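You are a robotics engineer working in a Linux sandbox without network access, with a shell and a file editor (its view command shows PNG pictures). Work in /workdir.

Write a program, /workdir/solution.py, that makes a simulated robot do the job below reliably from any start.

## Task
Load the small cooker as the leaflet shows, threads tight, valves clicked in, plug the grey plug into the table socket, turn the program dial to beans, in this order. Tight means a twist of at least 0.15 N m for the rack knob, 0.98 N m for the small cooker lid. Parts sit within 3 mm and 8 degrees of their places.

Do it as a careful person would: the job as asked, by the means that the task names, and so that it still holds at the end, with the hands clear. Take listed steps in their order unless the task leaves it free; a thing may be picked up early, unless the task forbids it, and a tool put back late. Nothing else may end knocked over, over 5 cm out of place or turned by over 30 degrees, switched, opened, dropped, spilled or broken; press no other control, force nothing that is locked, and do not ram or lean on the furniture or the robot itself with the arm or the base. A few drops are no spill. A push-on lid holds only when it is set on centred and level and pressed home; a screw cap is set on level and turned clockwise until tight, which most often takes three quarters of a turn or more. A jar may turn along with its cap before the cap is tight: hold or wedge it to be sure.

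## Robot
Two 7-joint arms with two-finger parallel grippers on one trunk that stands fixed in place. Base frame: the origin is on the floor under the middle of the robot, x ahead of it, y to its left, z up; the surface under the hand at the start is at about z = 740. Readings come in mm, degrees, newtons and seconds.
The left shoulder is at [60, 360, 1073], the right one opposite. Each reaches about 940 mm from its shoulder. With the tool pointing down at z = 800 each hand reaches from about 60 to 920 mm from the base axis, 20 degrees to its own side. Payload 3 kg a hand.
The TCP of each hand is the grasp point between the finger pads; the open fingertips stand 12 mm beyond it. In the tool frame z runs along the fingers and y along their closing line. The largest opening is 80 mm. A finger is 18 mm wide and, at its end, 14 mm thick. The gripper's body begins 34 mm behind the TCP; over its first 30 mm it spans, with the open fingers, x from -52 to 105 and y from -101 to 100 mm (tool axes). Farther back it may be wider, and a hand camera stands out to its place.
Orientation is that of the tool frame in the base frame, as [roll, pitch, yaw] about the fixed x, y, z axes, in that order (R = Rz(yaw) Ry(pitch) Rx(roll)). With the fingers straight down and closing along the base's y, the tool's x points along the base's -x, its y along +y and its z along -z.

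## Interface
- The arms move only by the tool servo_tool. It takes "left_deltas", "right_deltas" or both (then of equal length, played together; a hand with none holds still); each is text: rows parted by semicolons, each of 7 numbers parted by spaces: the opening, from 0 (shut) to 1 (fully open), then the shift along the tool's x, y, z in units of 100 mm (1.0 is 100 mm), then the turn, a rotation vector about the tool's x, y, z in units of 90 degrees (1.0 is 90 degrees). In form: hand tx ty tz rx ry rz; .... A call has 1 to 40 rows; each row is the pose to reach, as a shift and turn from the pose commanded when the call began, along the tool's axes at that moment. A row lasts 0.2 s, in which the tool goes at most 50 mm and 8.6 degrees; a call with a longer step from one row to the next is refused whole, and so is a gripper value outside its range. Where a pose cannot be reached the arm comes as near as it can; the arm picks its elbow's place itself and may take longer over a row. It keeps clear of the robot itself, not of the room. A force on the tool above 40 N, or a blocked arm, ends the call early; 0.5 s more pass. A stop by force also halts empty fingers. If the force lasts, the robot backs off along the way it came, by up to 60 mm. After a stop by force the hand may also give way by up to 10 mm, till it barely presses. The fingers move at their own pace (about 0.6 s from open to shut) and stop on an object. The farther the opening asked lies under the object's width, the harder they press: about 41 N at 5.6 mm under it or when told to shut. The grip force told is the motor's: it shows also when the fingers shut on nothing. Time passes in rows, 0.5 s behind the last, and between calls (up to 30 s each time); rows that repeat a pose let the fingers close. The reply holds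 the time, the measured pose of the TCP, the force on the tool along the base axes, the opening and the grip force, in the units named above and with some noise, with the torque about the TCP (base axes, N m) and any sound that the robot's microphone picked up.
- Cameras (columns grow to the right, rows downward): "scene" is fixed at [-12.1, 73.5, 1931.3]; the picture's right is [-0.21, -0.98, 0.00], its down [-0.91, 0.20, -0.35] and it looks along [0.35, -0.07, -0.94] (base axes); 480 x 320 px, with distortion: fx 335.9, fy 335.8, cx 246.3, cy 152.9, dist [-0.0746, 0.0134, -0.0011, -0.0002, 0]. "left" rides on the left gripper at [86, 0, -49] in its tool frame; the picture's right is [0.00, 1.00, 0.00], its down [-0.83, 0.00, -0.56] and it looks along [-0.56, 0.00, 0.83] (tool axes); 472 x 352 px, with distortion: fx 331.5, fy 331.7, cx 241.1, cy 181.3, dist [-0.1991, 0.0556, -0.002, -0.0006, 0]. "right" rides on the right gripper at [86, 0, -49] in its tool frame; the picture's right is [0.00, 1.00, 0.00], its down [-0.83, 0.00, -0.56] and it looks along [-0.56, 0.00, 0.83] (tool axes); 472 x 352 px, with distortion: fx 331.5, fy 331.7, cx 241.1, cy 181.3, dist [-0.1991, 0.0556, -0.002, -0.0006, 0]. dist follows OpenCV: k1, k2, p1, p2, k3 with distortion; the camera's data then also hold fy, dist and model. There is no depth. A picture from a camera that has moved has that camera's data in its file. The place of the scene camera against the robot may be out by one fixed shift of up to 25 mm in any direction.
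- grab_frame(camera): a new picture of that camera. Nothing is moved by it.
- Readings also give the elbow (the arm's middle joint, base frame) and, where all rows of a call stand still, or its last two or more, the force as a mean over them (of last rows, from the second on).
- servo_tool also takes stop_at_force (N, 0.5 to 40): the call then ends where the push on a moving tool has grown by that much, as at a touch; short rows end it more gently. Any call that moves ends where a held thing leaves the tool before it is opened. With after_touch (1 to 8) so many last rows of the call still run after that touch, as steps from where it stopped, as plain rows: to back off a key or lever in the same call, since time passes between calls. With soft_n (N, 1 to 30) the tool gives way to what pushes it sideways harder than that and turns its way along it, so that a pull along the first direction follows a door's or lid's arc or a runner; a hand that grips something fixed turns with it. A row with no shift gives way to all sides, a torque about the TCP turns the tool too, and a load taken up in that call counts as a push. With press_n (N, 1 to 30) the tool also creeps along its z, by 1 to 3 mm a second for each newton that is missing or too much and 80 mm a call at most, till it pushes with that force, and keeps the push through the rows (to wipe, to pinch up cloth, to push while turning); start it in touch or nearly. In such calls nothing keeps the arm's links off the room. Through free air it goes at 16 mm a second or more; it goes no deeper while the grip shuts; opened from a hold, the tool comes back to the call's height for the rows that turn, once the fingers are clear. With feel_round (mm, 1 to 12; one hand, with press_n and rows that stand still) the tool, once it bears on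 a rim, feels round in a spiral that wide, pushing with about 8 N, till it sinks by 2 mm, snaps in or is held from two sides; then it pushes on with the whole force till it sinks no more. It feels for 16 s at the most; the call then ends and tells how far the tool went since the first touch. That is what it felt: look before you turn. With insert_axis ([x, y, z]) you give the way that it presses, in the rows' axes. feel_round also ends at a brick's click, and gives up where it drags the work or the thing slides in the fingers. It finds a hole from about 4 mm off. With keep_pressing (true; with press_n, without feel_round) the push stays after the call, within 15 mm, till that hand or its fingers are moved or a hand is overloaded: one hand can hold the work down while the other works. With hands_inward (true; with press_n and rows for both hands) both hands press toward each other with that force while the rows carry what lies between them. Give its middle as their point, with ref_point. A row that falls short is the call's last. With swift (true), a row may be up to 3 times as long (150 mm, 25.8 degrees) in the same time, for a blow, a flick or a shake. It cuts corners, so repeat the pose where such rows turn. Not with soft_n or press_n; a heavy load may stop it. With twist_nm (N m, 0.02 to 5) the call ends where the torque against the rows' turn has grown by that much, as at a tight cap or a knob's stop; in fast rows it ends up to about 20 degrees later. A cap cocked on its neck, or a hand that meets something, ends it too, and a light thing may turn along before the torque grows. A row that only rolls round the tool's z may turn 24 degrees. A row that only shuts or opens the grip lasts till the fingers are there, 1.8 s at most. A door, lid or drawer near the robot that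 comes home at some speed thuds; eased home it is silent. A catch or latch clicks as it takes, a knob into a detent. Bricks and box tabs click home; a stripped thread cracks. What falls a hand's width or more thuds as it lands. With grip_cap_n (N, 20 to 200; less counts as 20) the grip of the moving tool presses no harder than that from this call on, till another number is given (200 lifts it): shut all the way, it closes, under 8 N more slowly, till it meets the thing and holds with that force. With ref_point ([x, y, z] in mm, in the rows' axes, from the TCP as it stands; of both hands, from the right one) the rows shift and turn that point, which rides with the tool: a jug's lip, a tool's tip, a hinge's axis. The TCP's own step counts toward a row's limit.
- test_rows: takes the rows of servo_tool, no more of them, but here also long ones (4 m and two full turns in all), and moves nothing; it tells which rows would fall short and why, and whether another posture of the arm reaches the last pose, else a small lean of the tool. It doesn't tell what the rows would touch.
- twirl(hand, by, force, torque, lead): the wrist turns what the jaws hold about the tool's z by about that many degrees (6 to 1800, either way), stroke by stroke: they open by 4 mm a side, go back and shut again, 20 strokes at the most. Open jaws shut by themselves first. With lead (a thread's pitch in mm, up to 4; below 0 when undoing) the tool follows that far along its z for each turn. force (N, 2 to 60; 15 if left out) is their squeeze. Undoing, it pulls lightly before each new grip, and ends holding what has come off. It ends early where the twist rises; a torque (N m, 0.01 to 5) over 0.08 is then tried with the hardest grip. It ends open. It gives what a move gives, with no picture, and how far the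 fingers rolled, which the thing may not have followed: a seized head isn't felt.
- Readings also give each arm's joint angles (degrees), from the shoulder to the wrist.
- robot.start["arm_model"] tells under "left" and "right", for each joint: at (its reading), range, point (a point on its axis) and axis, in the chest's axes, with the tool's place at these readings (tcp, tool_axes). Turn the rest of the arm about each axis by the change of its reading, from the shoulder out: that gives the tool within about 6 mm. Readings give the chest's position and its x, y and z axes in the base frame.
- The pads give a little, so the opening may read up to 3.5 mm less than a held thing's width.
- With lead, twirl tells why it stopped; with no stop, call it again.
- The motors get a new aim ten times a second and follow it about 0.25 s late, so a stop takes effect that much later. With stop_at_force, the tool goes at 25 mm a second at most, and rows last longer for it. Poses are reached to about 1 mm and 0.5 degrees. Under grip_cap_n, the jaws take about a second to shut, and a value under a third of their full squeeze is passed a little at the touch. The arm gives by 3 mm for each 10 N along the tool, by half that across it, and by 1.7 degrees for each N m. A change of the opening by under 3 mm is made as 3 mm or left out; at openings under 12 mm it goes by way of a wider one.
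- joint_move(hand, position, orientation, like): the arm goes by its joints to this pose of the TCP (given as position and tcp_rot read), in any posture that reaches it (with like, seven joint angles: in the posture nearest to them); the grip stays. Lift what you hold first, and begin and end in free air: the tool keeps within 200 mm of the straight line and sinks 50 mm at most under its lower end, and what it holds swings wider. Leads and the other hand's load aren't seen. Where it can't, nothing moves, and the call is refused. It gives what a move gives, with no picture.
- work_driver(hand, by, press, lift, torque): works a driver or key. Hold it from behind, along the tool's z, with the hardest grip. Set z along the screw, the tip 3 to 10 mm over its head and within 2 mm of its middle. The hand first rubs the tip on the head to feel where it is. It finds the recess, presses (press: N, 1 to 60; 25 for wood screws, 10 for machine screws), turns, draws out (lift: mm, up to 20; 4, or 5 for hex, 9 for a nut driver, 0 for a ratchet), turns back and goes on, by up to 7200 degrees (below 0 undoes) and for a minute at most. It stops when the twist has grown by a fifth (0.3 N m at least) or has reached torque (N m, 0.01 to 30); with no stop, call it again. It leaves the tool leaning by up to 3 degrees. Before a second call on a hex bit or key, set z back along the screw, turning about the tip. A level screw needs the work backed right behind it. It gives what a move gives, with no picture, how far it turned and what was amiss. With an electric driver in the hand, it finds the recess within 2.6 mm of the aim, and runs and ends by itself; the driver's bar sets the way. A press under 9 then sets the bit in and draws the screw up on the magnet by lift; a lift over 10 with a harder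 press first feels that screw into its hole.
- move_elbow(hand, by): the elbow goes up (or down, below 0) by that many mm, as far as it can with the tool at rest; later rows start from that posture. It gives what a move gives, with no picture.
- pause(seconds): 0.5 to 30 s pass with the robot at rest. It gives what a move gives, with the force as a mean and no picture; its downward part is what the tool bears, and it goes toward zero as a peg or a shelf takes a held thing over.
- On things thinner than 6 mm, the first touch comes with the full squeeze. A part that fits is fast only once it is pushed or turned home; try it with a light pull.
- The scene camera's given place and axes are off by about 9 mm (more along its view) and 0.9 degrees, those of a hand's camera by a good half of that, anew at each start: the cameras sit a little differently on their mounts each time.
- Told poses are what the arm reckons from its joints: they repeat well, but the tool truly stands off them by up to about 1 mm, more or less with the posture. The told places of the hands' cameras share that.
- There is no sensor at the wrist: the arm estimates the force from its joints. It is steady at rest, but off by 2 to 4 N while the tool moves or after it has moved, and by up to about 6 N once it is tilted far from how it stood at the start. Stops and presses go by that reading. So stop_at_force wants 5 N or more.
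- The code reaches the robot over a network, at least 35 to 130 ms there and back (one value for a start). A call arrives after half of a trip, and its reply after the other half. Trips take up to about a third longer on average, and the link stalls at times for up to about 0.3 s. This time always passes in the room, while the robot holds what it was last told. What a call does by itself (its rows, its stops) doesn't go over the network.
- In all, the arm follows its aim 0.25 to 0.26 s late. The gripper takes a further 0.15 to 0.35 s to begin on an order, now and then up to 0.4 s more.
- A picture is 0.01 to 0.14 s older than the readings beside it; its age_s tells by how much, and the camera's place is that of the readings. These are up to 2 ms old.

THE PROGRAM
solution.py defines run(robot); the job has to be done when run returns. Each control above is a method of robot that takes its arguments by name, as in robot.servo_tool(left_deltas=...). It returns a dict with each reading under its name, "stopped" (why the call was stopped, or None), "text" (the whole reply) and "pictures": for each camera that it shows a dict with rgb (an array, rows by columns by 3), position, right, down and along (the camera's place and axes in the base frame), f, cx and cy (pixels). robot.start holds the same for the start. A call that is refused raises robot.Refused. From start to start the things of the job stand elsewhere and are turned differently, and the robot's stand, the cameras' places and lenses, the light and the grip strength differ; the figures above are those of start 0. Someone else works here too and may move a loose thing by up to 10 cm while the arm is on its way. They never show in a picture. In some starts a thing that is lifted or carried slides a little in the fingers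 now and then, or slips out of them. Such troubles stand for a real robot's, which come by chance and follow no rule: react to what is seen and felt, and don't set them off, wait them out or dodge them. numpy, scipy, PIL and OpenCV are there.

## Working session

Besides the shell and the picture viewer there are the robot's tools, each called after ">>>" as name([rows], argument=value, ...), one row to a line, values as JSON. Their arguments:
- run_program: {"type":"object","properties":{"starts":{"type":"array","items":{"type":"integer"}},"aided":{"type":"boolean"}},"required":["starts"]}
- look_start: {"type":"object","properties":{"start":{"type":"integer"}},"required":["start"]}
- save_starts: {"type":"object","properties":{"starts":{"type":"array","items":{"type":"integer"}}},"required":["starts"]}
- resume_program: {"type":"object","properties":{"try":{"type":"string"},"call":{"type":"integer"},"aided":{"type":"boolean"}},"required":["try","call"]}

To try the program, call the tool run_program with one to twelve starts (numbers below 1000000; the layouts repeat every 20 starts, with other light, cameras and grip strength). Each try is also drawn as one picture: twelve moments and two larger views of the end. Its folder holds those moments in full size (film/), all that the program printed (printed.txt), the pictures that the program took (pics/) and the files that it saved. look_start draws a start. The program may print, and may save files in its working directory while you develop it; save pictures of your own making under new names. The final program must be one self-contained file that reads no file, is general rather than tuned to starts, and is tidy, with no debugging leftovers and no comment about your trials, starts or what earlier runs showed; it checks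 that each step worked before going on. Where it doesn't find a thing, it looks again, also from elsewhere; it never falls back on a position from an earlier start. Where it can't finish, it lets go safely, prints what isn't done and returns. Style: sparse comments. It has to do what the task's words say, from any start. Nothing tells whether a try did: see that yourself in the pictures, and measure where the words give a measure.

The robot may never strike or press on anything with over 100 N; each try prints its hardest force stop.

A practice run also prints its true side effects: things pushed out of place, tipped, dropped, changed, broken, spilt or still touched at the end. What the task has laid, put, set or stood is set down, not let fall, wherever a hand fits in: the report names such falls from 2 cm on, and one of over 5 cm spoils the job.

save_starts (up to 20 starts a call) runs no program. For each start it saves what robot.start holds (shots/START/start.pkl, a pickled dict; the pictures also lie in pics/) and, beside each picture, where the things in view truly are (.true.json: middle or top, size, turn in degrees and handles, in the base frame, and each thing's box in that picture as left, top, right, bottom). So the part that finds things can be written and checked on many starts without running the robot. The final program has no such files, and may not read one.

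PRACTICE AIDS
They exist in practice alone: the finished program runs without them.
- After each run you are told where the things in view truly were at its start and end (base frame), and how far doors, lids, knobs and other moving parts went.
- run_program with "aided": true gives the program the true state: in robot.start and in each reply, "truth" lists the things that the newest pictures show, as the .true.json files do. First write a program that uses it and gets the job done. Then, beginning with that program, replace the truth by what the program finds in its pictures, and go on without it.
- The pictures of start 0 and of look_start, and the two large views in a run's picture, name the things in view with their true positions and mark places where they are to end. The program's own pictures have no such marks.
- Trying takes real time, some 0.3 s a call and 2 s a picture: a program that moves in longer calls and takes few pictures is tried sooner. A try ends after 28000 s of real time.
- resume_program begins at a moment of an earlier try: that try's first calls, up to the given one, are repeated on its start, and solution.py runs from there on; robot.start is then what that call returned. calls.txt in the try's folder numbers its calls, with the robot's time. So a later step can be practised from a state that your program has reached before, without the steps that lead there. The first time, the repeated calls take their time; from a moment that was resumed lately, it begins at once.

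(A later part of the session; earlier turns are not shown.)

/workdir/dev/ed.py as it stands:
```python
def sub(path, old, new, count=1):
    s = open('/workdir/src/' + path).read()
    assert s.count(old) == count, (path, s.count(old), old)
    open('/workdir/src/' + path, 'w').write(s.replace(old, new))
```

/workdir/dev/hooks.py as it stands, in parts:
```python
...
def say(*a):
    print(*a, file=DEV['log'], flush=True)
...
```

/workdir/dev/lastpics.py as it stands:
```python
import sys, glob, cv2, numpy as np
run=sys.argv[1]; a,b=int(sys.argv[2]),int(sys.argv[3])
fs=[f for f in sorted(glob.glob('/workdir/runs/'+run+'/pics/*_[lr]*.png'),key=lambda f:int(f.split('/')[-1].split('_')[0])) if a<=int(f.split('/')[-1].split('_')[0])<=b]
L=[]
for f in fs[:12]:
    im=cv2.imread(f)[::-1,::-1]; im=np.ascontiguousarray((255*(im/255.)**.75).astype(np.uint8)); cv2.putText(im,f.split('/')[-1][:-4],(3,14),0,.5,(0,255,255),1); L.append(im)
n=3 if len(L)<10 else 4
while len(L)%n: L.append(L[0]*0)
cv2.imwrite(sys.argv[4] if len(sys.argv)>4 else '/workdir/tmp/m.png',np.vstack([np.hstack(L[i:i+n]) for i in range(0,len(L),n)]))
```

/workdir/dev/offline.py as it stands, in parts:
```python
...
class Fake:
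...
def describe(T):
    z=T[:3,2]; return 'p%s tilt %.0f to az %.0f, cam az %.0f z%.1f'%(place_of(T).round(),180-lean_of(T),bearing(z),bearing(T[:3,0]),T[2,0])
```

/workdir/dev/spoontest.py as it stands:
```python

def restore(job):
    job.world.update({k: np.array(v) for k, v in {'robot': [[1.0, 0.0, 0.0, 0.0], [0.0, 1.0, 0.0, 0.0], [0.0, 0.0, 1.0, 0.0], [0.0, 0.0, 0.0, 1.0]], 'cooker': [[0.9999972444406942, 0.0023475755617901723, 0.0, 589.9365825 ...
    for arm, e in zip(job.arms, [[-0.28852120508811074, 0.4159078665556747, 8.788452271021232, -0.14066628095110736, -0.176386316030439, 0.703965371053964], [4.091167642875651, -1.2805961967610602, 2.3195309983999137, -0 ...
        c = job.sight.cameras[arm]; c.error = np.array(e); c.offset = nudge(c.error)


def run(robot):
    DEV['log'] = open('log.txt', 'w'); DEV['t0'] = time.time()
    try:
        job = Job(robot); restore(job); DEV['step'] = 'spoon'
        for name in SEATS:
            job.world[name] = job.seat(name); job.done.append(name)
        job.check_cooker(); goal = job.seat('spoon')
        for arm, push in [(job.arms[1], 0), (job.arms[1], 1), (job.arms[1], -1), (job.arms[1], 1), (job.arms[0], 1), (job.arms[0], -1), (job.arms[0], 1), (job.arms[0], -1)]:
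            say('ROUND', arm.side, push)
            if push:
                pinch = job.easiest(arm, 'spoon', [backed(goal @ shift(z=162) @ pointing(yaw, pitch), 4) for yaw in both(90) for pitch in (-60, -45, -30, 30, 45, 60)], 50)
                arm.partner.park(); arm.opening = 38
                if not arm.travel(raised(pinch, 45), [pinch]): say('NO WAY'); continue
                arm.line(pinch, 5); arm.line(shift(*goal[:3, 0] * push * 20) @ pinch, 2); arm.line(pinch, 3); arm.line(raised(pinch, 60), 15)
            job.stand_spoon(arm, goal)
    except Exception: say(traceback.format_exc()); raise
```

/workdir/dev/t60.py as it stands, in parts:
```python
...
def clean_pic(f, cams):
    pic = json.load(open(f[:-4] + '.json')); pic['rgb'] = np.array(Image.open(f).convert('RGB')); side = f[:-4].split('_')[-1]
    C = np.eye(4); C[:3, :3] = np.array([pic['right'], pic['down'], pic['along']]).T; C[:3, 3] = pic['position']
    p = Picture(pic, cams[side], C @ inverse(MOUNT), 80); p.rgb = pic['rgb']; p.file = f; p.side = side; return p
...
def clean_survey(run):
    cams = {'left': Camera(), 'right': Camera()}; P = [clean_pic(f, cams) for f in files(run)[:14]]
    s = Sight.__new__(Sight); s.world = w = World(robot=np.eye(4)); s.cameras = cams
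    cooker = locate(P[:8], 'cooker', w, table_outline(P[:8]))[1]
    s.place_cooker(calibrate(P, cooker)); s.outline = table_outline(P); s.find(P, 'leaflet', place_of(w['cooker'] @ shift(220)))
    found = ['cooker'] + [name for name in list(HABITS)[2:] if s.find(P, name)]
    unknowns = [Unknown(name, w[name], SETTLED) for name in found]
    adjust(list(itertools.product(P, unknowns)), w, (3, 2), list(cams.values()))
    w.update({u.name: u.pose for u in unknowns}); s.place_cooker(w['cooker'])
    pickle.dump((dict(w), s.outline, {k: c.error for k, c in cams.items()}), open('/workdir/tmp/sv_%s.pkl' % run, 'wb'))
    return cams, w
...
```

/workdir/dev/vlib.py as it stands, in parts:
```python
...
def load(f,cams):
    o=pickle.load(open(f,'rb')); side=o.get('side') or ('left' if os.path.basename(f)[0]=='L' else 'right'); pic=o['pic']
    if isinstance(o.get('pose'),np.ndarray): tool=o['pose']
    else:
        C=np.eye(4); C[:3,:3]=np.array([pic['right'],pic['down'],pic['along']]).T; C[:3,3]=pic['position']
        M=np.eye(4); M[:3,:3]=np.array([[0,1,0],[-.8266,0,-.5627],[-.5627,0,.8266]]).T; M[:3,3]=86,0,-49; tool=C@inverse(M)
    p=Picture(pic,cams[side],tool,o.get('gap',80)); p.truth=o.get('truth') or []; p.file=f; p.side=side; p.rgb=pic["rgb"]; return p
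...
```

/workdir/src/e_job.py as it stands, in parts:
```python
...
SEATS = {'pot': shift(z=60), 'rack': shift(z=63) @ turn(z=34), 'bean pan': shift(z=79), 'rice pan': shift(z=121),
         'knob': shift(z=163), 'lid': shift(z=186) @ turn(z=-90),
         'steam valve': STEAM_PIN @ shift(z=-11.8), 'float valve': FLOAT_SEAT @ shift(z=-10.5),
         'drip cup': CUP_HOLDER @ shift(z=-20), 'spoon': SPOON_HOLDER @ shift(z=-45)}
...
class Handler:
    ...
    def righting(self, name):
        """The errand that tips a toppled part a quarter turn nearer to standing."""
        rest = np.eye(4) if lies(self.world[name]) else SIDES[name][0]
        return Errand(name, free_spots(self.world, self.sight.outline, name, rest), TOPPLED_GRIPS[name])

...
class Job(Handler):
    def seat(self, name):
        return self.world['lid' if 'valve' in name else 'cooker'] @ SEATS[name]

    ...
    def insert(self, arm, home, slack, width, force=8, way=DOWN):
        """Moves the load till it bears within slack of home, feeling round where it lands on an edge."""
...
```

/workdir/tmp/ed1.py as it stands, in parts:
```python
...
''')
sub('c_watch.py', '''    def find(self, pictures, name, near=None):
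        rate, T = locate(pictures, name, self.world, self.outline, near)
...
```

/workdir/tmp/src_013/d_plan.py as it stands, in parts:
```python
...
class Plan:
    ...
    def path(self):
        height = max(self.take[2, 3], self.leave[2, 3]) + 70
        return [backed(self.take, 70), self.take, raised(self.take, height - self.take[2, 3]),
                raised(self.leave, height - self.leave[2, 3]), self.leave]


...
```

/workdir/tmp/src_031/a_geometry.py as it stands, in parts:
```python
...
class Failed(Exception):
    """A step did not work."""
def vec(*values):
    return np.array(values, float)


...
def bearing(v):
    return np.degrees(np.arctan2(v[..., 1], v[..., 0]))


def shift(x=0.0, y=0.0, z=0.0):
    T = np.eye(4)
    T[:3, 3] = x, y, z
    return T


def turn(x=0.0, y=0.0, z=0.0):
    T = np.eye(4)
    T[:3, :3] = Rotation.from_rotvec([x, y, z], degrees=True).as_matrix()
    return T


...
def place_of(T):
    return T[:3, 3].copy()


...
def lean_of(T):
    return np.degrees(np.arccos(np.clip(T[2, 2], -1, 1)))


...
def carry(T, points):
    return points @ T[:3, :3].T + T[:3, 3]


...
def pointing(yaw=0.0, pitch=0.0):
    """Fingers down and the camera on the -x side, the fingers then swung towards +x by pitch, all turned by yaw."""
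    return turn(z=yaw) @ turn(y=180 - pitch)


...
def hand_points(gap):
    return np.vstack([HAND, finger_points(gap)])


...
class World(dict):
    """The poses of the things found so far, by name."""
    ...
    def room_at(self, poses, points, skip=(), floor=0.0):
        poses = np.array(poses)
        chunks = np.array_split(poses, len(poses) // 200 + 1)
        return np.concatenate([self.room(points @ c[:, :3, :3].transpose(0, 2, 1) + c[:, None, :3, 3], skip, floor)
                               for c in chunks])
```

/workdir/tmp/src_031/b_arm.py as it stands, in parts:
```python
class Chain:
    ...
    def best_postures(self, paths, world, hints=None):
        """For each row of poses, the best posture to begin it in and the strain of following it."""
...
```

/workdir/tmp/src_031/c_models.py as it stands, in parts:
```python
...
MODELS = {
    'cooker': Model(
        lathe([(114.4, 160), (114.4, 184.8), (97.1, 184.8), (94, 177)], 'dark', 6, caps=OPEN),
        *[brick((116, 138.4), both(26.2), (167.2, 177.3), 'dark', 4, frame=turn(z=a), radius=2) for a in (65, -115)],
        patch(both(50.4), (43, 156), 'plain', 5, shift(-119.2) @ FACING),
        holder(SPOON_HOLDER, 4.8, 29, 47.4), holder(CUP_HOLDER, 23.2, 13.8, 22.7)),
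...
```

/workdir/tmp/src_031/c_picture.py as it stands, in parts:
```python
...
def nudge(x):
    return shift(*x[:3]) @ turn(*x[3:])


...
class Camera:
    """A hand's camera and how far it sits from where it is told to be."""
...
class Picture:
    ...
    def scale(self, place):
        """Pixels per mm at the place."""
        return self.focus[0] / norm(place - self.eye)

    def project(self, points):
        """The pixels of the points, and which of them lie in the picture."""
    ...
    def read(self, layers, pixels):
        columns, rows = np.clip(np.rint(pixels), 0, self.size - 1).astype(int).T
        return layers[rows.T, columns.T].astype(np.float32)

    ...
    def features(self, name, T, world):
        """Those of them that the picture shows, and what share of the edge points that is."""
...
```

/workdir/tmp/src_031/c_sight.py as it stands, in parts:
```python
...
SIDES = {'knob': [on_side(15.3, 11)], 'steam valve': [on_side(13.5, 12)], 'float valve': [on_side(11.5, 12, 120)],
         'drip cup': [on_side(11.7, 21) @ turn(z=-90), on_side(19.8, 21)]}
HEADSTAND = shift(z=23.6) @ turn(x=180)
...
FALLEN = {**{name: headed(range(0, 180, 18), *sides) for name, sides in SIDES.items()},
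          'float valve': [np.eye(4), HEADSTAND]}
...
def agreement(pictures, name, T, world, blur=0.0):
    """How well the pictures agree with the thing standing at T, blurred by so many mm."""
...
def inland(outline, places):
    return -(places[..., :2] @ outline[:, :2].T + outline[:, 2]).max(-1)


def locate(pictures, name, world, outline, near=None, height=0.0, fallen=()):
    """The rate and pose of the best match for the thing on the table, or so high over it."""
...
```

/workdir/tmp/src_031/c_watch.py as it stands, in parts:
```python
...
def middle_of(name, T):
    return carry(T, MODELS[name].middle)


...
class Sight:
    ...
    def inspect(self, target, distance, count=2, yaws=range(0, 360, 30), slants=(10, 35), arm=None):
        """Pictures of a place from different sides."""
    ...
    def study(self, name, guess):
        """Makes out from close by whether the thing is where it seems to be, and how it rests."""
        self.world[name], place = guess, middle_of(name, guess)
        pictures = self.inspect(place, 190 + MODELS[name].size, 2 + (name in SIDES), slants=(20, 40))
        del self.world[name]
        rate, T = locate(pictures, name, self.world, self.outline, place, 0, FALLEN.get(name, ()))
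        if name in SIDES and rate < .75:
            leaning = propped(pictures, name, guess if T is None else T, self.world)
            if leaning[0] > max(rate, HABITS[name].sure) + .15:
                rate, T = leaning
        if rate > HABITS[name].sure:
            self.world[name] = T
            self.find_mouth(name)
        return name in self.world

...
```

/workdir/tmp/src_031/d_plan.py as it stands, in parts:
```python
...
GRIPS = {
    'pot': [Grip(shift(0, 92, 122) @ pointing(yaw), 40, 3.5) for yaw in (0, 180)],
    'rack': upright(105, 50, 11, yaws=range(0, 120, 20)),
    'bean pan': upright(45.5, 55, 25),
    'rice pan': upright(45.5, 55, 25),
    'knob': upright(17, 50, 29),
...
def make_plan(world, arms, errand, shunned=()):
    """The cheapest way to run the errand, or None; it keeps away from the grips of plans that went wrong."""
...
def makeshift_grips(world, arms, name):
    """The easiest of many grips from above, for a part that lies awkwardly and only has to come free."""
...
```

View /workdir/tmp/m.png

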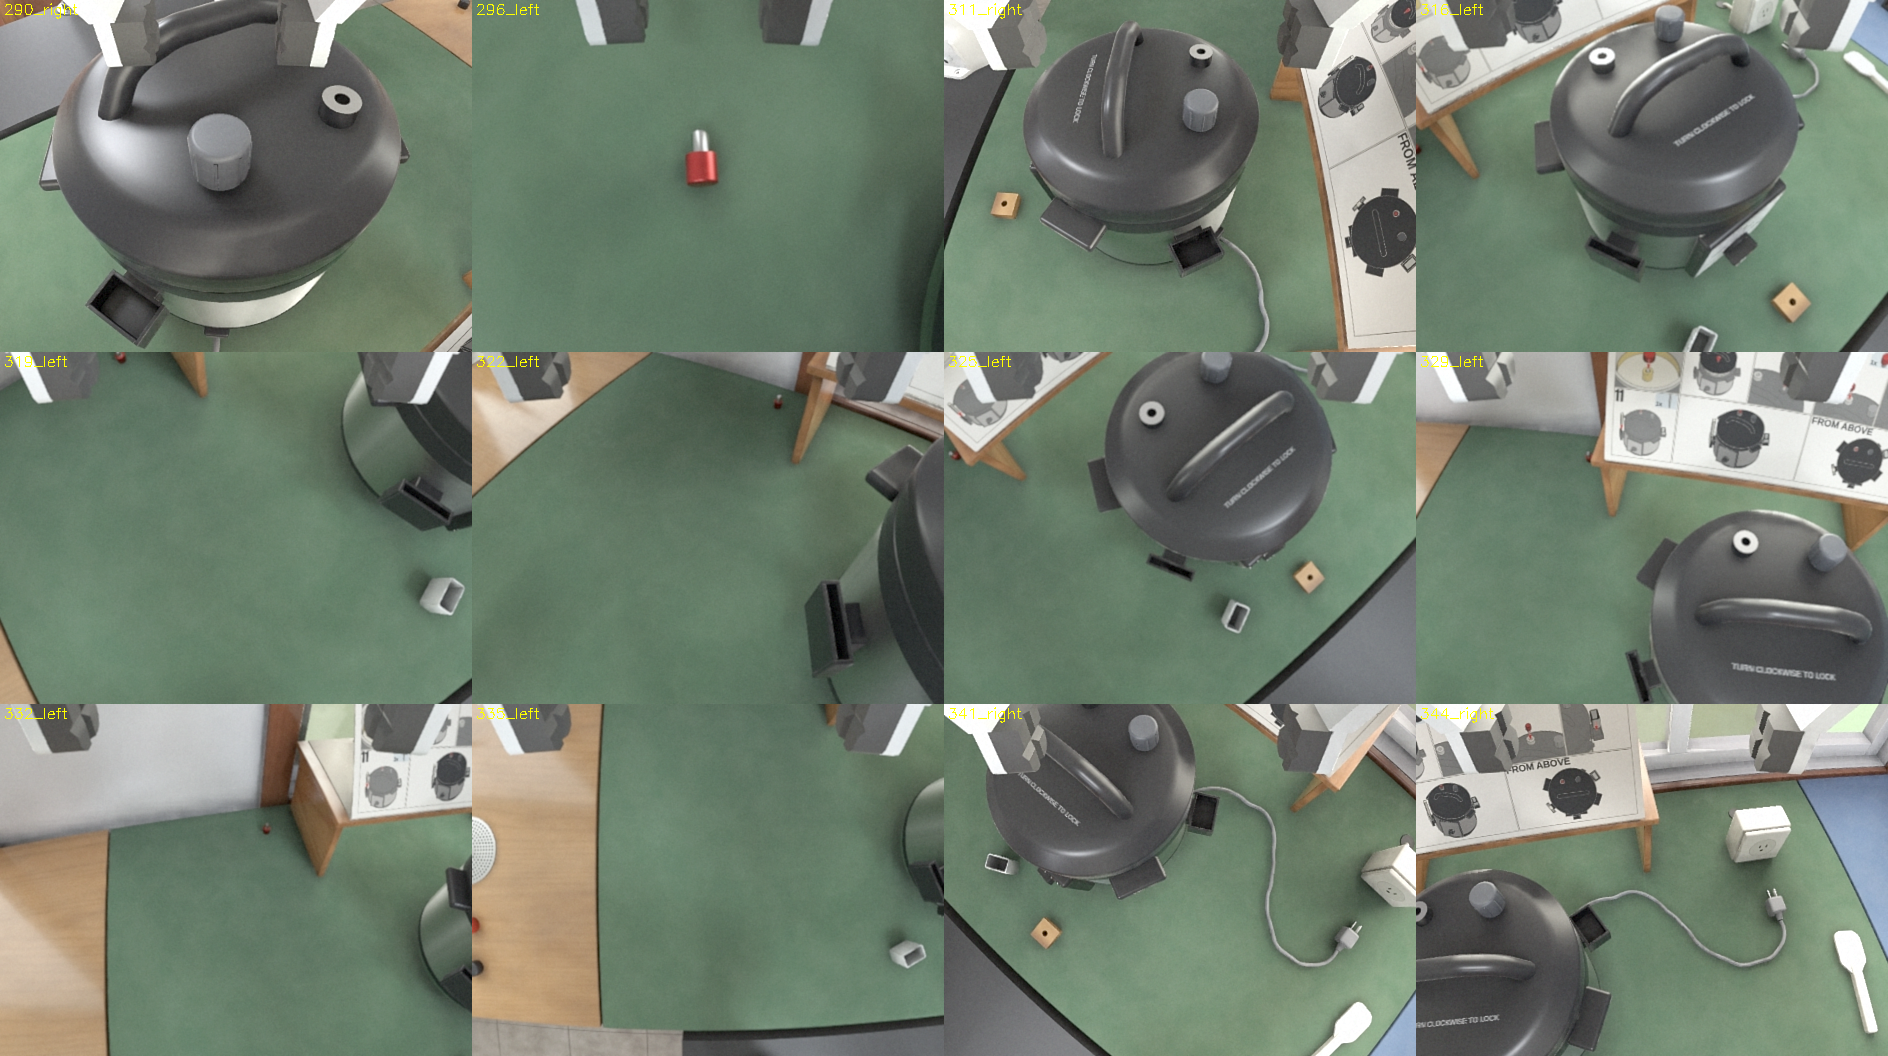

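```bash
cd /workdir; export OMP_NUM_THREADS=1 OPENBLAS_NUM_THREADS=1; cat src/c_sight.py; python dev/t60.py 039_start1220
```

```text
class Habit:
    """How to look for a thing on the table: the agreement that makes it sure, a ring on which its colour shows,
    the step of the search, the poses in which it may rest and the headings to try once its place is known."""

    def __init__(self, sure, colour, radius, height, pitch, rests=(np.eye(4),), spins=()):
        self.sure, self.colour, self.ring = sure, COLOURS.index(colour), ring(radius, height, 12 if radius else 1)
        self.pitch, self.rests, self.spins = pitch, rests, spins


def ring(radius, height, count):
    a = np.linspace(0, 2 * np.pi, count, endpoint=False)
    return np.c_[radius * np.cos(a), radius * np.sin(a), height + 0 * a]


def on_side(height, middle, lean=90):
    return shift(z=height) @ turn(y=-lean) @ shift(z=-middle)


def headed(headings, *rests):
    return [turn(z=heading) @ rest for rest in rests or [np.eye(4)] for heading in headings]


# How the small parts lie when they have toppled; the float valve only leans so far that it falls flat.
SIDES = {'knob': [on_side(15.3, 11)], 'steam valve': [on_side(13.5, 12)], 'float valve': [on_side(11.5, 12, 120)],
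         'drip cup': [on_side(11.7, 21) @ turn(z=-90), on_side(19.8, 21)]}
HEADSTAND = shift(z=23.6) @ turn(x=180)

HABITS = {
    'cooker': Habit(.35, 'dark', 106, 185, 9, spins=range(0, 360, 5)),
    'leaflet': Habit(.28, 'plain', 20, 200, 10, headed((-8, 0, 8), shift(70))),
    'pot': Habit(.45, 'plain', 95, 140, 8),
    'lid': Habit(.42, 'dark', 95, 40, 8, spins=range(0, 360, 5)),
    'bean pan': Habit(.42, 'blue', 80, 38, 7),
    'rice pan': Habit(.42, 'yellow', 80, 38, 7),
    'rack': Habit(.42, 'plain', 66, 15, 6, spins=range(0, 120, 6)),
    'socket': Habit(.35, 'white', 0, 47, 6, headed((-20, 0, 20))),
    'spoon': Habit(.5, 'white', 12, 7, 7, headed(range(0, 360, 9), on_side(6.7, 32))),
    'block': Habit(.5, 'wood', 10, 15, 4, headed(range(0, 90, 18))),
    'plug': Habit(.37, 'plain', 6, 16, 4, headed(range(0, 360, 20), shift(14))),
    'knob': Habit(.45, 'red', 6, 14, 4),
    'drip cup': Habit(.5, 'plain', 5, 22, 4, headed(range(0, 180, 18))),
    'steam valve': Habit(.34, 'grey', 6, 14, 4),
    'float valve': Habit(.3, 'red', 0, 7, 3, headed(range(0, 360, 24), on_side(6.5, 17))),
}
# How else a part may rest once it has fallen.
FALLEN = {**{name: headed(range(0, 180, 18), *sides) for name, sides in SIDES.items()},
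          'float valve': [np.eye(4), HEADSTAND]}
GLIMPSE = .12  # the least share of a thing's edges that a picture has to show
# How far a fit may shift and turn a thing.
SETTLED, FLAT, AFLOAT, TUMBLED = (1, 1, 0, 0, 0, 2), (8, 8, 0, 0, 0, 10), (8, 8, 8, 0, 0, 10), (10, 10, 10, 20, 20, 20)


def table_grid(pitch, near=None):
    low, high = (vec(100, -900), vec(1200, 900)) if near is None else (near[:2] - 135, near[:2] + 135)
    x, y = np.meshgrid(*(np.arange(a, b, pitch) for a, b in zip(low, high)))
    return np.dstack([x, y, np.full(x.shape, TABLE)])


def table_outline(pictures):
    """The straight edges round the green top, as rows of an outward normal and an offset."""
    grid, green = table_grid(8), 0
    for picture in pictures:
        pixels, inside = picture.project(grid)
        green = np.maximum(green, picture.read(picture.paints[..., -1], pixels) * inside)
    green = cv2.morphologyEx((green > .6).astype(np.uint8), cv2.MORPH_OPEN, np.ones((5, 5)))
    count, labels = cv2.connectedComponents(green)
    if count < 2:
        raise Failed('the table was not found')
    return ConvexHull(grid[labels == np.bincount(labels[green > 0]).argmax()][:, :2]).equations


def distinct(rated, count, spacing):
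    """The best rated poses that lie apart from each other."""
    chosen = []
    for rate, T in sorted(rated, key=lambda pair: -pair[0]):
        if len(chosen) < count and all(norm(place_of(T) - place_of(other)) > spacing for _, other in chosen):
            chosen.append((rate, T))
    return chosen


def bridging(name, places):
    """The spoon is long enough to lie across the gap between the table and the robot's foot plate."""
    return (places[..., 0] < 230) & (np.abs(places[..., 1]) < 260) & (name == 'spoon')


def scan(picture, name, places, rests, world):
    """Rated poses at which the thing may rest on the table, by one picture."""
    habit = HABITS[name]
    pixels, inside = picture.project(places[:, None] + habit.ring)
    paint = picture.read(cv2.dilate(picture.paints[..., habit.colour].astype(np.float32), np.ones((3, 3))), pixels)
    places = places[(inside.mean(1) > .5) & ((paint * inside).sum(1) > .65 * inside.sum(1))]
    pixels, inside = picture.project(places[:, None] + ring(MODELS[name].size + 15, 0, 12))
    amid_green = (picture.read(picture.paints[..., -1], pixels) * inside).sum(1) > 1.5
    places = places[amid_green | bridging(name, places) | (places[:, 2] > TABLE)]
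    middles = places + habit.ring.mean(0)
    behind = middles + (middles - picture.eye) * habit.ring[0, 2] / (picture.eye[2] - middles[:, 2:])
    places = places[~world.hides(behind, picture.eye)]
    tiles, rated = np.floor(places[:, :2] / 110) @ vec(1, 100), []
    for tile, rest in itertools.product(set(tiles), rests):
        poses = np.tile(rest, ((tiles == tile).sum(), 1, 1))
        poses[:, :3, 3] += places[tiles == tile]
        typical = poses.mean(0)
        edges, spots = picture.facing(name, typical)
        rates = picture.rate(name, edges[::len(edges) // 70 + 1], spots[::len(spots) // 20 + 1], poses,
                             habit.pitch * picture.scale(place_of(typical)) / 2.2)
        rated += [(rates[i], poses[i]) for i in np.argsort(-rates)[:3] if rates[i] > .05]
    return rated


def agreement(pictures, name, T, world, blur=0.0):
    """How well the pictures agree with the thing standing at T, blurred by so many mm."""
    total = weights = 0
    for picture in pictures:
        edges, spots, share = picture.features(name, T, world)
        if share > GLIMPSE:
            scale = picture.scale(place_of(T))
            total += share ** 2 * scale * picture.rate(name, edges, spots, T[None], blur * scale)[0]
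            weights += share ** 2 * scale
    return total / (weights or 1)


def fitted(pictures, name, T, world, reaches, freedom=FLAT, frame=None):
    unknown = Unknown(name, T, freedom, frame)
    sightings = [(picture, unknown) for picture in pictures if picture.features(name, T, world)[2] > GLIMPSE]
    adjust(sightings, world, reaches)
    return unknown.pose


def respun(pictures, name, T, world):
    """T turned to the heading that the pictures agree with best."""
    return max([T] + [T @ turn(z=a) for a in HABITS[name].spins if a],
               key=lambda other: agreement(pictures, name, other, world, 4))


def inland(outline, places):
    return -(places[..., :2] @ outline[:, :2].T + outline[:, 2]).max(-1)


def locate(pictures, name, world, outline, near=None, height=0.0, fallen=()):
    """The rate and pose of the best match for the thing on the table, or so high over it."""
    world, habit = world.without(name), HABITS[name]
    places = table_grid(habit.pitch, near)
    places = places[(inland(outline, places) > (8 if fallen else -10)) | bridging(name, places)] + UP * height
    rated = [pair for picture in pictures
             for pair in distinct(scan(picture, name, places, [*habit.rests, *fallen], world), 6 if fallen else 3, 10)
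             if not fallen or picture.features(name, pair[1], world)[2] > .55]
    rated = [(agreement(pictures, name, T, world, habit.pitch), T) for _, T in distinct(rated, 12, 6)]
    best = 0, None
    for _, T in distinct(rated, 2 if habit.spins else 4, 10):
        T = fitted(pictures, name, T, world, (8, 4))
        if habit.spins:
            T = respun(pictures, name, T, world)
        T = fitted(pictures, name, T, world, (4, 2))
        rate = agreement(pictures, name, T, world)
        if rate > best[0] and world.room_at([T], part_points(name), floor=1000)[0] > (-40 if name == 'leaflet' else -5):
            best = rate, T
    return best


def snapped(picture, name, T, world, span, freedom=FLAT):
    """The pose within span of T at which the thing fits the picture best."""
    edges, spots, _ = picture.features(name, T, world)
    steps = [np.linspace(-span, span, 9) if free else [0] for free in freedom[:3]]
    poses = np.array([shift(*step) @ T for step in itertools.product(*steps)])
    blur = span / 8 * picture.scale(place_of(T))
    best = poses[picture.rate(name, edges, spots[::len(spots) // 30 + 1], poses, blur).argmax()]
    return fitted([picture], name, best, world, (2 + 2 * blur, 3, 2), freedom)


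def calibrate(pictures, cooker):
    """Finds the cameras' errors from several views of the cooker; returns its pose."""
    empty, cameras = World(), list({picture.camera for picture in pictures})
    for span in (30, 14, 8):
        seeming = {picture: snapped(picture, 'cooker', cooker, empty, span, AFLOAT) for picture in pictures
                   if picture.features('cooker', cooker, empty)[2] > .4}
        unknown = Unknown('cooker', put_at(cooker, vec(*cooker[:2, 3], TABLE)), (20, 20, 0, 0, 0, 10))
        sightings = [(picture, unknown) for picture in seeming]
        adjust(sightings, empty, (2,), cameras, seeming)
        adjust(sightings, empty, (4, 2), cameras)
        cooker = respun(pictures, 'cooker', unknown.pose, empty)
    return cooker
039_start1220 [490.16  25.93 740.  ] [array([ 0.88, -2.07,  9.57,  0.11, -0.25,  0.02]), array([-4.3 , -1.78, -6.32,  0.01, -0.3 , -0.16])] ['robot', 'cooker', 'dial', 'leaflet', 'pot', 'lid', 'bean pan', 'rice pan', 'rack', 'socket', 'spoon', 'block', 'plug', 'knob', 'drip cup', 'steam valve', 'float valve']
```

```bash
cd /workdir; export OMP_NUM_THREADS=1 OPENBLAS_NUM_THREADS=1; cat > dev/t62.py <<'E'
__name__='x'; exec(open('/workdir/dev/t60.py').read())
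def restored(run):
    w, outline, errs = pickle.load(open('/workdir/tmp/sv_%s.pkl' % run, 'rb')); cams = {k: Camera() for k in errs}
    for k in cams: cams[k].error = errs[k]; cams[k].offset = nudge(errs[k])
    def get(*nums): return [clean_pic(glob.glob('/workdir/runs/%s/pics/%03d_[lr]*.png' % (run, n))[0], cams) for n in nums]
    return World(w), outline, get
def loaded(w, upto):
    for k in list(GRIPS)[:list(GRIPS).index(upto)]: w[k] = w['lid' if 'valve' in k else 'cooker'] @ SEATS[k]
    w.pop(upto, None)
E
cat > dev/t63.py <<'E'
exec(open('/workdir/dev/t62.py').read())
w, outline, get = restored('039_start1220'); name='float valve'; loaded(w, name); print(place_of(w['leaflet']), bearing(w['leaflet'][:3,0]))
for nums in [(319,322),(325,329,332,335),(332,),(322,),(356,359),(363,366),(372,375),(380,383),(389,393)]:
    P=get(*nums); r,T=locate(P,name,w,outline,None,0,FALLEN[name]); print(nums, '%.2f'%r, None if T is None else (middle_of(name,T), lean_of(T), inland(outline,place_of(T))))
P=get(322,332); r,T=locate(P,name,w,outline,vec(780,310,740),0); print(r,None if T is None else middle_of(name,T))
if T is not None:
  for p in get(319,322,325,329,332,356,359,363,366,380,383): print(p.file[-12:], p.features(name,T,w)[2], agreement([p],name,T,w), p.scale(place_of(T)), p.read(p.paints,p.project(middle_of(name,T)[None])[0])[0,1], p.read(p.rgb,p.project(carry(T,vec(0,0,17))[None])[0]))
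E
python dev/t63.py; python dev/lastpics.py 039_start1220 347 406
```

```text
[782.94  24.46 740.  ] -0.3085312304158681
(319, 322) 0.46 (array([811.61, 315.9 , 751.8 ]), np.float64(180.0), np.float64(67.87754459808525))
(325, 329, 332, 335) 0.21 (array([810.91, 316.2 , 751.8 ]), np.float64(179.99999914622634), np.float64(68.57786933854334))
(332,) 0.28 (array([811.91, 315.14, 751.8 ]), np.float64(180.0), np.float64(67.58986032983773))
(322,) 0.40 (array([811.95, 316.24, 751.8 ]), np.float64(179.99999879258172), np.float64(67.53106802442562))
(356, 359) 0.00 None
(363, 366) 0.00 None
(372, 375) 0.00 None
(380, 383) 0.48 (array([811.79, 316.34, 751.8 ]), np.float64(180.0), np.float64(67.69490457542747))
(389, 393) 0.00 None
0.13988973523880321 [817.37 315.94 746.52]
319_left.png 0.5 0.4561611501688233 0.6100941390371867 0.0 [[122.  57.  54.]]
322_left.png 1.0 0.1622420275324296 0.5360486830846213 0.98828125 [[57. 25. 22.]]
325_left.png 1.0 0.16589701302300122 0.4940702901247919 0.58447266 [[105.  52.  46.]]
329_left.png 1.0 0.07696629194626838 0.4881840975423359 0.22607422 [[77. 39. 32.]]
332_left.png 1.0 0.11572319620134662 0.49580607423138917 0.2866211 [[84. 42. 35.]]
356_left.png 0 0.0 0.44422859309823015 0.0 [[60. 64. 65.]]
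359_left.png 0 0.0 0.5565265709355404 0.0 [[69. 90. 71.]]
363_left.png 0 0.0 0.5364641147228421 0.0 [[59. 78. 61.]]
366_left.png 0 0.0 0.7490796244056139 0.0 [[78. 97. 77.]]
380_left.png 0 0.0 0.6549266673711964 0.0 [[219. 220. 215.]]
383_left.png 1.0 0.3053833543984923 0.6353061877915429 1.0 [[67. 22. 19.]]
```

View /workdir/tmp/m.png

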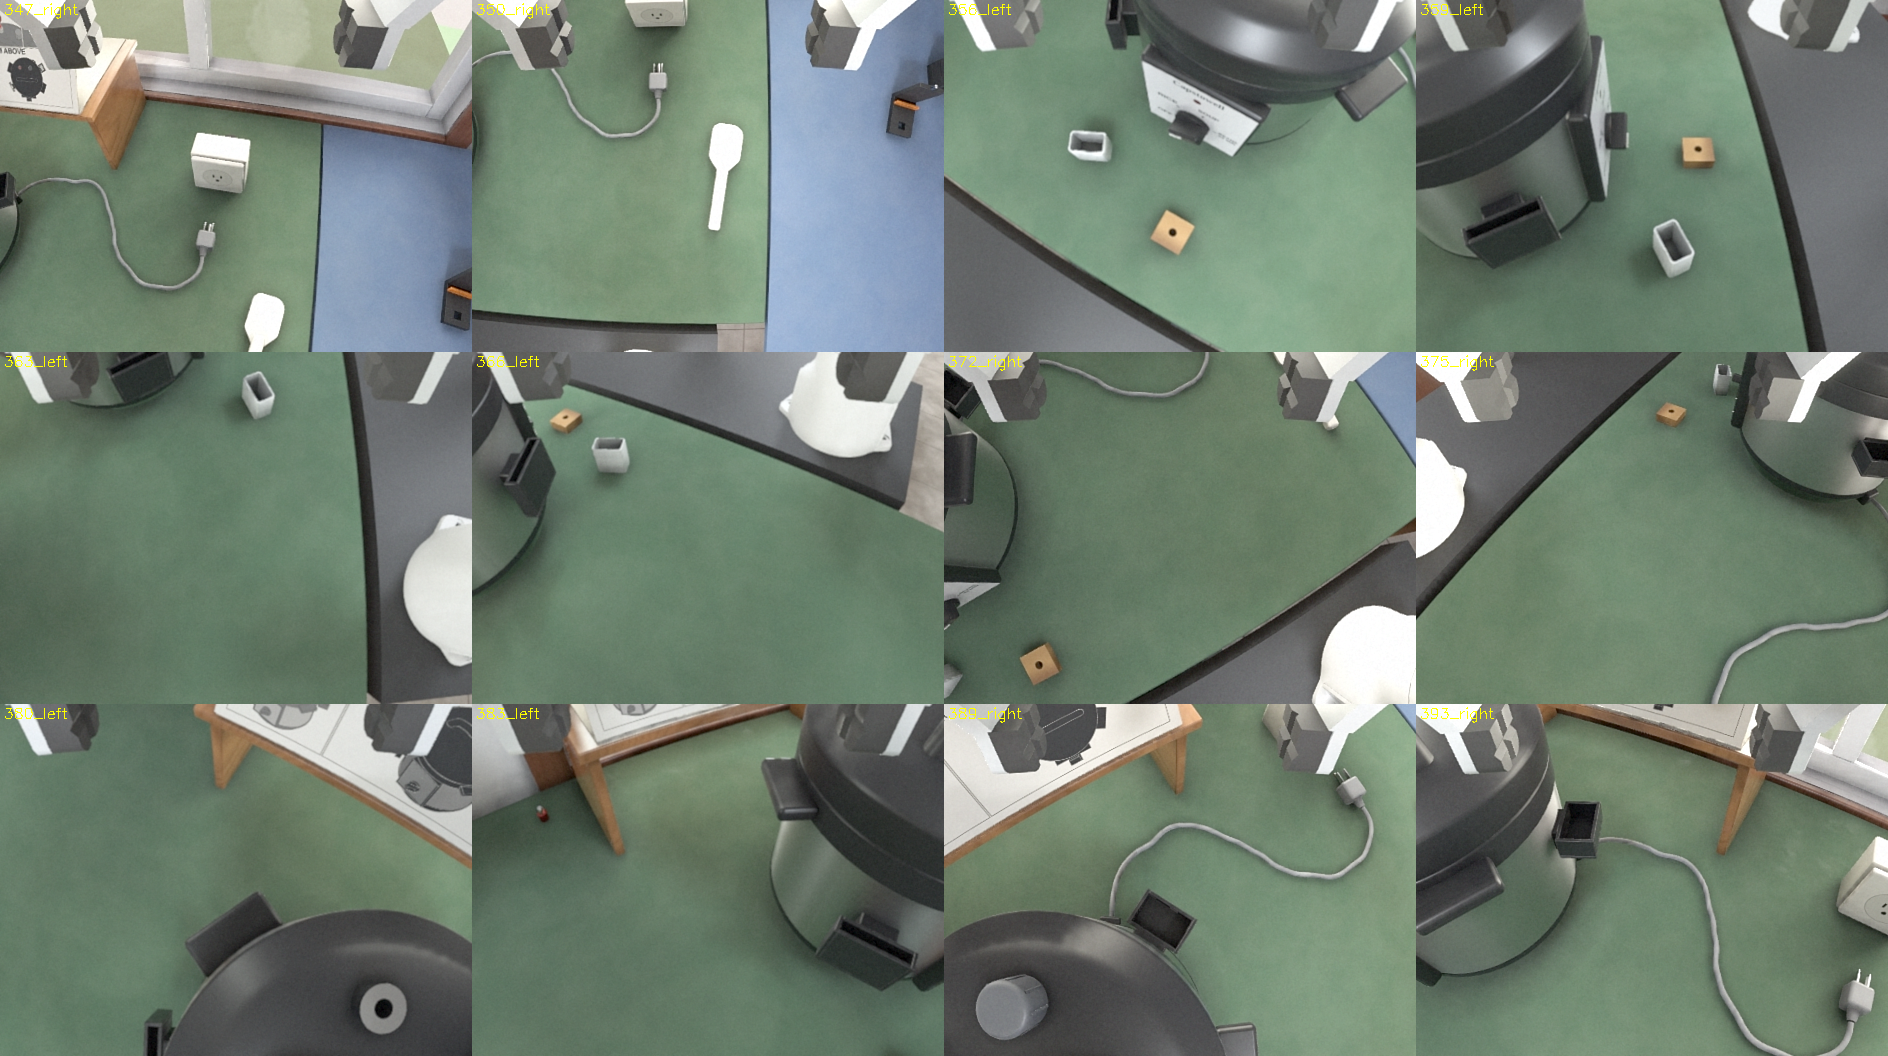

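```bash
cd /workdir; export OMP_NUM_THREADS=1 OPENBLAS_NUM_THREADS=1; cat > dev/t64.py <<'E'
exec(open('/workdir/dev/t62.py').read())
w, outline, get = restored('039_start1220'); name='float valve'; loaded(w, name)
job=Job(Fake(0)); job.world.update(w); job.sight.outline=outline; w=job.world
T=shift(812,316,740)@HEADSTAND; w[name]=T; place=middle_of(name,T)
job.sight.tour=lambda arm,poses: poses
for d in (203,260,300,350,400): print(d,[describe(P) for P in job.sight.inspect(place,d,3,slants=(20,40))])
t=time.time(); p=make_plan(w,job.arms,job.righting(name)); print('righting',p and (p.cost,describe(p.take)),time.time()-t)
g=makeshift_grips(w,job.arms,name); print([describe(T@x.tool) for x in g],time.time()-t)
best=[]
for yaw in range(0,360,5):
  for pitch in range(-56,34,4):
    for x in (-8,-4,0):
      for z in (14.5+abs(pitch)/18,20):
        P=shift(812,316,740+z)@turn(z=yaw)@shift(x*np.sign(pitch))@pointing(0,pitch); best.append(P)
r=w.room_at(best,hand_points(24),[name]); r2=w.room_at(best,hand_points(24),[name],floor=15)
for i in np.argsort(-r2*(r>0))[:8]: print('%.1f %.1f'%(r[i],r2[i]),describe(best[i]),job.arms[0].chain.best_postures(np.array([[best[i]]]),w)[1])
E
python dev/t64.py
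```

```text
203 []
260 ['p[746. 354. 911.] tilt 6 to az -30, cam az 150 z-0.1']
300 ['p[724. 367. 942.] tilt 6 to az -30, cam az 150 z-0.1']
350 ['p[678. 316. 980.] tilt 6 to az -0, cam az -180 z-0.1', 'p[745. 432. 980.] tilt 6 to az -60, cam az 120 z-0.1']
400 ['p[ 646.  316. 1018.] tilt 6 to az -0, cam az -180 z-0.1', 'p[ 729.  460. 1018.] tilt 6 to az -60, cam az 120 z-0.1']
righting (np.float64(46.08898953631912), 'p[808. 320. 756.] tilt 30 to az -45, cam az 135 z-0.5') 0.8232665061950684
['p[808. 320. 757.] tilt 50 to az -45, cam az -45 z0.8', 'p[806. 322. 757.] tilt 50 to az -45, cam az -45 z0.8', 'p[809. 319. 757.] tilt 50 to az -45, cam az -45 z0.8', 'p[805. 323. 757.] tilt 50 to az -45, cam az -45 z0.8', 'p[810. 318. 757.] tilt 50 to az -45, cam az -45 z0.8', 'p[807. 321. 756.] tilt 30 to az -45, cam az 135 z-0.5', 'p[808. 320. 756.] tilt 30 to az -45, cam az 135 z-0.5', 'p[809. 319. 756.] tilt 30 to az -45, cam az 135 z-0.5'] 3.061177968978882
3.2 18.2 p[806. 322. 760.] tilt 56 to az -45, cam az -45 z0.8 [0.77]
5.5 16.8 p[806. 322. 760.] tilt 52 to az -45, cam az -45 z0.8 [0.74]
2.9 16.8 p[806. 322. 757.] tilt 52 to az -45, cam az -45 z0.8 [0.76]
3.2 16.1 p[809. 319. 760.] tilt 56 to az -45, cam az -45 z0.8 [0.8]
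0.8 15.8 p[809. 319. 758.] tilt 56 to az -45, cam az -45 z0.8 [0.82]
0.8 15.8 p[806. 322. 758.] tilt 56 to az -45, cam az -45 z0.8 [0.8]
3.2 15.8 p[807. 322. 760.] tilt 56 to az -50, cam az -50 z0.8 [0.76]
0.8 15.8 p[807. 322. 758.] tilt 56 to az -50, cam az -50 z0.8 [0.78]
```

```bash
cd /workdir; export OMP_NUM_THREADS=1 OPENBLAS_NUM_THREADS=1; python - <<'E'
import sys; sys.path.insert(0,'/workdir/dev')
from ed import sub
sub('c_watch.py', """        pictures = self.inspect(place, 190 + MODELS[name].size, 2 + (name in SIDES), slants=(20, 40))
        del self.world[name]
""", """        for distance in (190, 250, 330):
            pictures = self.inspect(place, distance + MODELS[name].size, 2 + (name in SIDES), slants=(20, 40))
            if pictures:
                break
        del self.world[name]
""")
E
cat > dev/mkresume.py <<'E'
"""Writes dev/tail.py: goes on with a clean run's job from the given step (after its offline survey by t60)."""
import pickle, sys, numpy as np
run, step = sys.argv[1:3]; retry = len(sys.argv) > 3
w, o, e = pickle.load(open('/workdir/tmp/sv_%s.pkl' % run, 'rb'))
open('/workdir/dev/tail.py', 'w').write('''
def restore(job):
    job.world.update({k: np.array(v) for k, v in %r.items()}); job.sight.outline = np.array(%r)
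    for arm, e in zip(job.arms, %r):
        c = job.sight.cameras[arm]; c.error = np.array(e); c.offset = nudge(c.error)
    names = list(job.steps()); step = %r
    for name in names[:names.index(step)]:
        job.done.append(name)
        if name in SEATS: job.world[name] = job.seat(name)
    steps = {k: v for k, v in job.steps().items() if k not in job.done}
    if %r:
        job.last_seen[step] = middle_of(step, job.seat(step)); job.world.pop(step, None); first = [1]; old = steps[step]
        def once():
            if first: first.pop(); raise Failed('resumed')
            old()
        steps[step] = once
    job.steps = lambda: steps; job.sight.survey = lambda: None
def run(robot):
    DEV['log'] = open('log.txt', 'w'); DEV['t0'] = time.time()
    try: job = Job(robot); restore(job); job.run()
    except Exception: say(traceback.format_exc()); raise
''' % ({k: v.tolist() for k, v in w.items()}, o.tolist(), [e['left'].tolist(), e['right'].tolist()], step, retry))
E
python dev/mkresume.py 039_start1220 "float valve" lost; dev/build.sh dev/hooks.py dev/tail.py; cat dev/inject.py dev/inject2.py dev/inject3.py
```

```text
2337 solution.py
# dev only: lets each small part fall once during its first carry, to exercise the recovery
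INJ = {}
@hook(Handler, 'take')
def _(old, s, name, p):
    if 'rng' not in INJ:
        INJ['rng'] = rng = np.random.default_rng(int(place_of(s.world['cooker']).sum() * 100))
        INJ['todo'] = {n: rng.uniform(60, 380) for n in ('knob', 'steam valve', 'float valve', 'drip cup', 'spoon', 'plug') if rng.random() < .75}
    INJ['gone'] = 0
    return old(s, name, p)
@hook(Arm, 'play')
def _(old, arm, poses, **options):
    if arm.load in INJ.get('todo', ()) and arm.opening == 0 and not options:
        last = arm.pose
        for i, T in enumerate(poses):
            INJ['gone'] += norm(place_of(T) - place_of(last)); last = T
            if INJ['gone'] > INJ['todo'][arm.load]:
                name = arm.load; del INJ['todo'][name]
                old(arm, poses[:i + 1]); say('DROP', name, middle_of(name, arm.load_pose))
                arm.opening = arm.width + 12; old(arm, [arm.pose] * 3); arm.opening = 0; old(arm, [arm.pose] * 3)
                raise Failed('not dropped')
    return old(arm, poses, **options)
# dev only: lets parts fall near the end of their first carry, to exercise the recovery
INJ = {}
@hook(Job, 'bring')
def _(old, s, name, goal, *a, **k):
    if 'rng' not in INJ:
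        INJ['rng'] = rng = np.random.default_rng(int(place_of(s.world['cooker']).sum() * 100))
        INJ['todo'] = {n: int(rng.choice([0, 0, 0, 5, 15, 30, 60])) for n, p in zip(SEATS, CHANCE) if rng.random() < p}
        say('TODO', INJ['todo'])
    INJ['goal'] = goal
    return old(s, name, goal, *a, **k)
CHANCE = (.25, .15, .25, .3, .4, .4, .7, .7, .8, .8)
@hook(Arm, 'play')
def _(old, arm, poses, **options):
    name = arm.load
    if name in INJ.get('todo', ()) and arm.opening == 0 and not options:
        far = lambda T: norm((middle_of(name, T @ arm.in_hand) - middle_of(name, INJ['goal']))[:2])
        if far(poses[-1]) < 2:
            d = INJ['todo'].pop(name); end = poses
            if d:
                i = next(i for i, T in enumerate(poses) if far(T) < d)
                end = poses[:i] + [next(T for T in between(([arm.pose] + poses)[i], poses[i], 2, 8) if far(T) < d)]
            old(arm, end); say('DROP', name, d, middle_of(name, arm.load_pose)); print('drop', name, d)
            arm.opening = arm.width + (40 if name == "pot" else 12); old(arm, [arm.pose] * 3); arm.opening = 0; old(arm, [arm.pose] * 3)
            raise Failed('not dropped')
    return old(arm, poses, **options)
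# dev only: lets parts fall near the end of their first carry, to exercise the recovery
INJ = {}
@hook(Job, 'bring')
def _(old, s, name, goal, *a, **k):
    if 'rng' not in INJ:
        INJ['rng'] = rng = np.random.default_rng(int(place_of(s.world['cooker']).sum() * 100))
        INJ['todo'] = {n: int(rng.choice([0, 0, 0, 3])) for n, p in zip(SEATS, CHANCE) if rng.random() < p}
        say('TODO', INJ['todo'])
    INJ['goal'] = goal
    return old(s, name, goal, *a, **k)
CHANCE = (0, 0, .3, .7, .3, 0, .3, .3, .9, .4)
@hook(Arm, 'play')
def _(old, arm, poses, **options):
    name = arm.load
    if name in INJ.get('todo', ()) and arm.opening == 0 and not options:
        far = lambda T: norm((middle_of(name, T @ arm.in_hand) - middle_of(name, INJ['goal']))[:2])
        if far(poses[-1]) < 2:
            d = INJ['todo'].pop(name); end = poses
            if d:
                i = next(i for i, T in enumerate(poses) if far(T) < d)
                end = poses[:i] + [next(T for T in between(([arm.pose] + poses)[i], poses[i], 2, 8) if far(T) < d)]
            old(arm, end); say('DROP', name, d, middle_of(name, arm.load_pose)); print('drop', name, d)
            arm.opening = arm.width + (40 if name == "pot" else 12); old(arm, [arm.pose] * 3); arm.opening = 0; old(arm, [arm.pose] * 3)
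            raise Failed('not dropped')
    return old(arm, poses, **options)
```

>>> resume_program(try="039_start1220", call=264, aided=true)

```text
start 1220: the program ran to its end; ended at 1885 s after 881 calls; force stops 0; side effects: none; picture: runs/040_start1220/film.png
truly, at the start (base frame, mm): small inner pot middle [577.0, 296.0, 810.0], turned -80.0 degrees; pan rack middle [324.0, 284.0, 796.0], turned -93.0 degrees; bean pan middle [578.0, 517.0, 761.0], turned -3.0 degrees; rice pan middle [304.0, 503.0, 761.0], turned -37.0 degrees; drip cup middle [307.0, 119.0, 761.0], turned -65.0 degrees; rice spoon middle [429.0, -496.0, 747.0], turned -98.0 degrees; rack knob middle [299.0, 43.0, 751.0], turned -166.0 degrees; small cooker lid middle [345.0, -289.0, 786.0], turned -54.0 degrees; steam valve middle [242.0, 111.0, 752.0], turned 151.0 degrees; grey plug middle [585.0, -394.0, 752.0], turned -90.0 degrees; table socket middle [692.0, -394.0, 787.0], turned -90.0 degrees; program dial middle [363.0, 26.0, 827.0], turned to 0.0 degrees (shut 0.0, open 210.0); leaflet middle [778.0, 26.0, 1033.0], turned -90.0 degrees; small cooker cord middle [577.0, -224.0, 748.0]
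truly, at the end (base frame, mm): drip cup middle [553.0, -92.0, 876.0], turned 28.0 degrees; rice spoon middle [369.0, -299.0, 747.0], turned -89.0 degrees; small cooker lid middle [490.0, 26.0, 972.0], turned -90.0 degrees; steam valve middle [546.0, -10.0, 986.0], turned 144.0 degrees; float valve middle [546.0, 66.0, 984.0], turned -113.0 degrees; grey plug middle [585.0, -394.0, 752.0], turned -90.0 degrees; table socket middle [692.0, -394.0, 787.0], turned -90.0 degrees; program dial middle [363.0, 26.0, 827.0], turned to 0.0 degrees (shut 0.0, open 210.0); small cooker cord middle [577.0, -224.0, 748.0]; small cooker middle [488.0, 24.0, 832.0], turned -90.0 degrees
truly, parts that move: program dial turns from 0 (shut) to 210 (open) degrees: 0 at the start, 0 to 0 on the way, 0 at the end
retry float valve resumed
Trying again, as resumed.
retry spoon there is no way to carry the spoon
Trying again, as there is no way to carry the spoon.
retry spoon the spoon could not be picked up
Trying again, as the spoon could not be picked up.
retry spoon the spoon slipped in the hand
Trying again, as the spoon slipped in the hand.
retry spoon the spoon could not be picked up
Trying again, as the spoon could not be picked up.
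retry spoon the spoon could not be picked up
Stopped, as the spoon could not be picked up. Not done: spoon, plug, dial.
```

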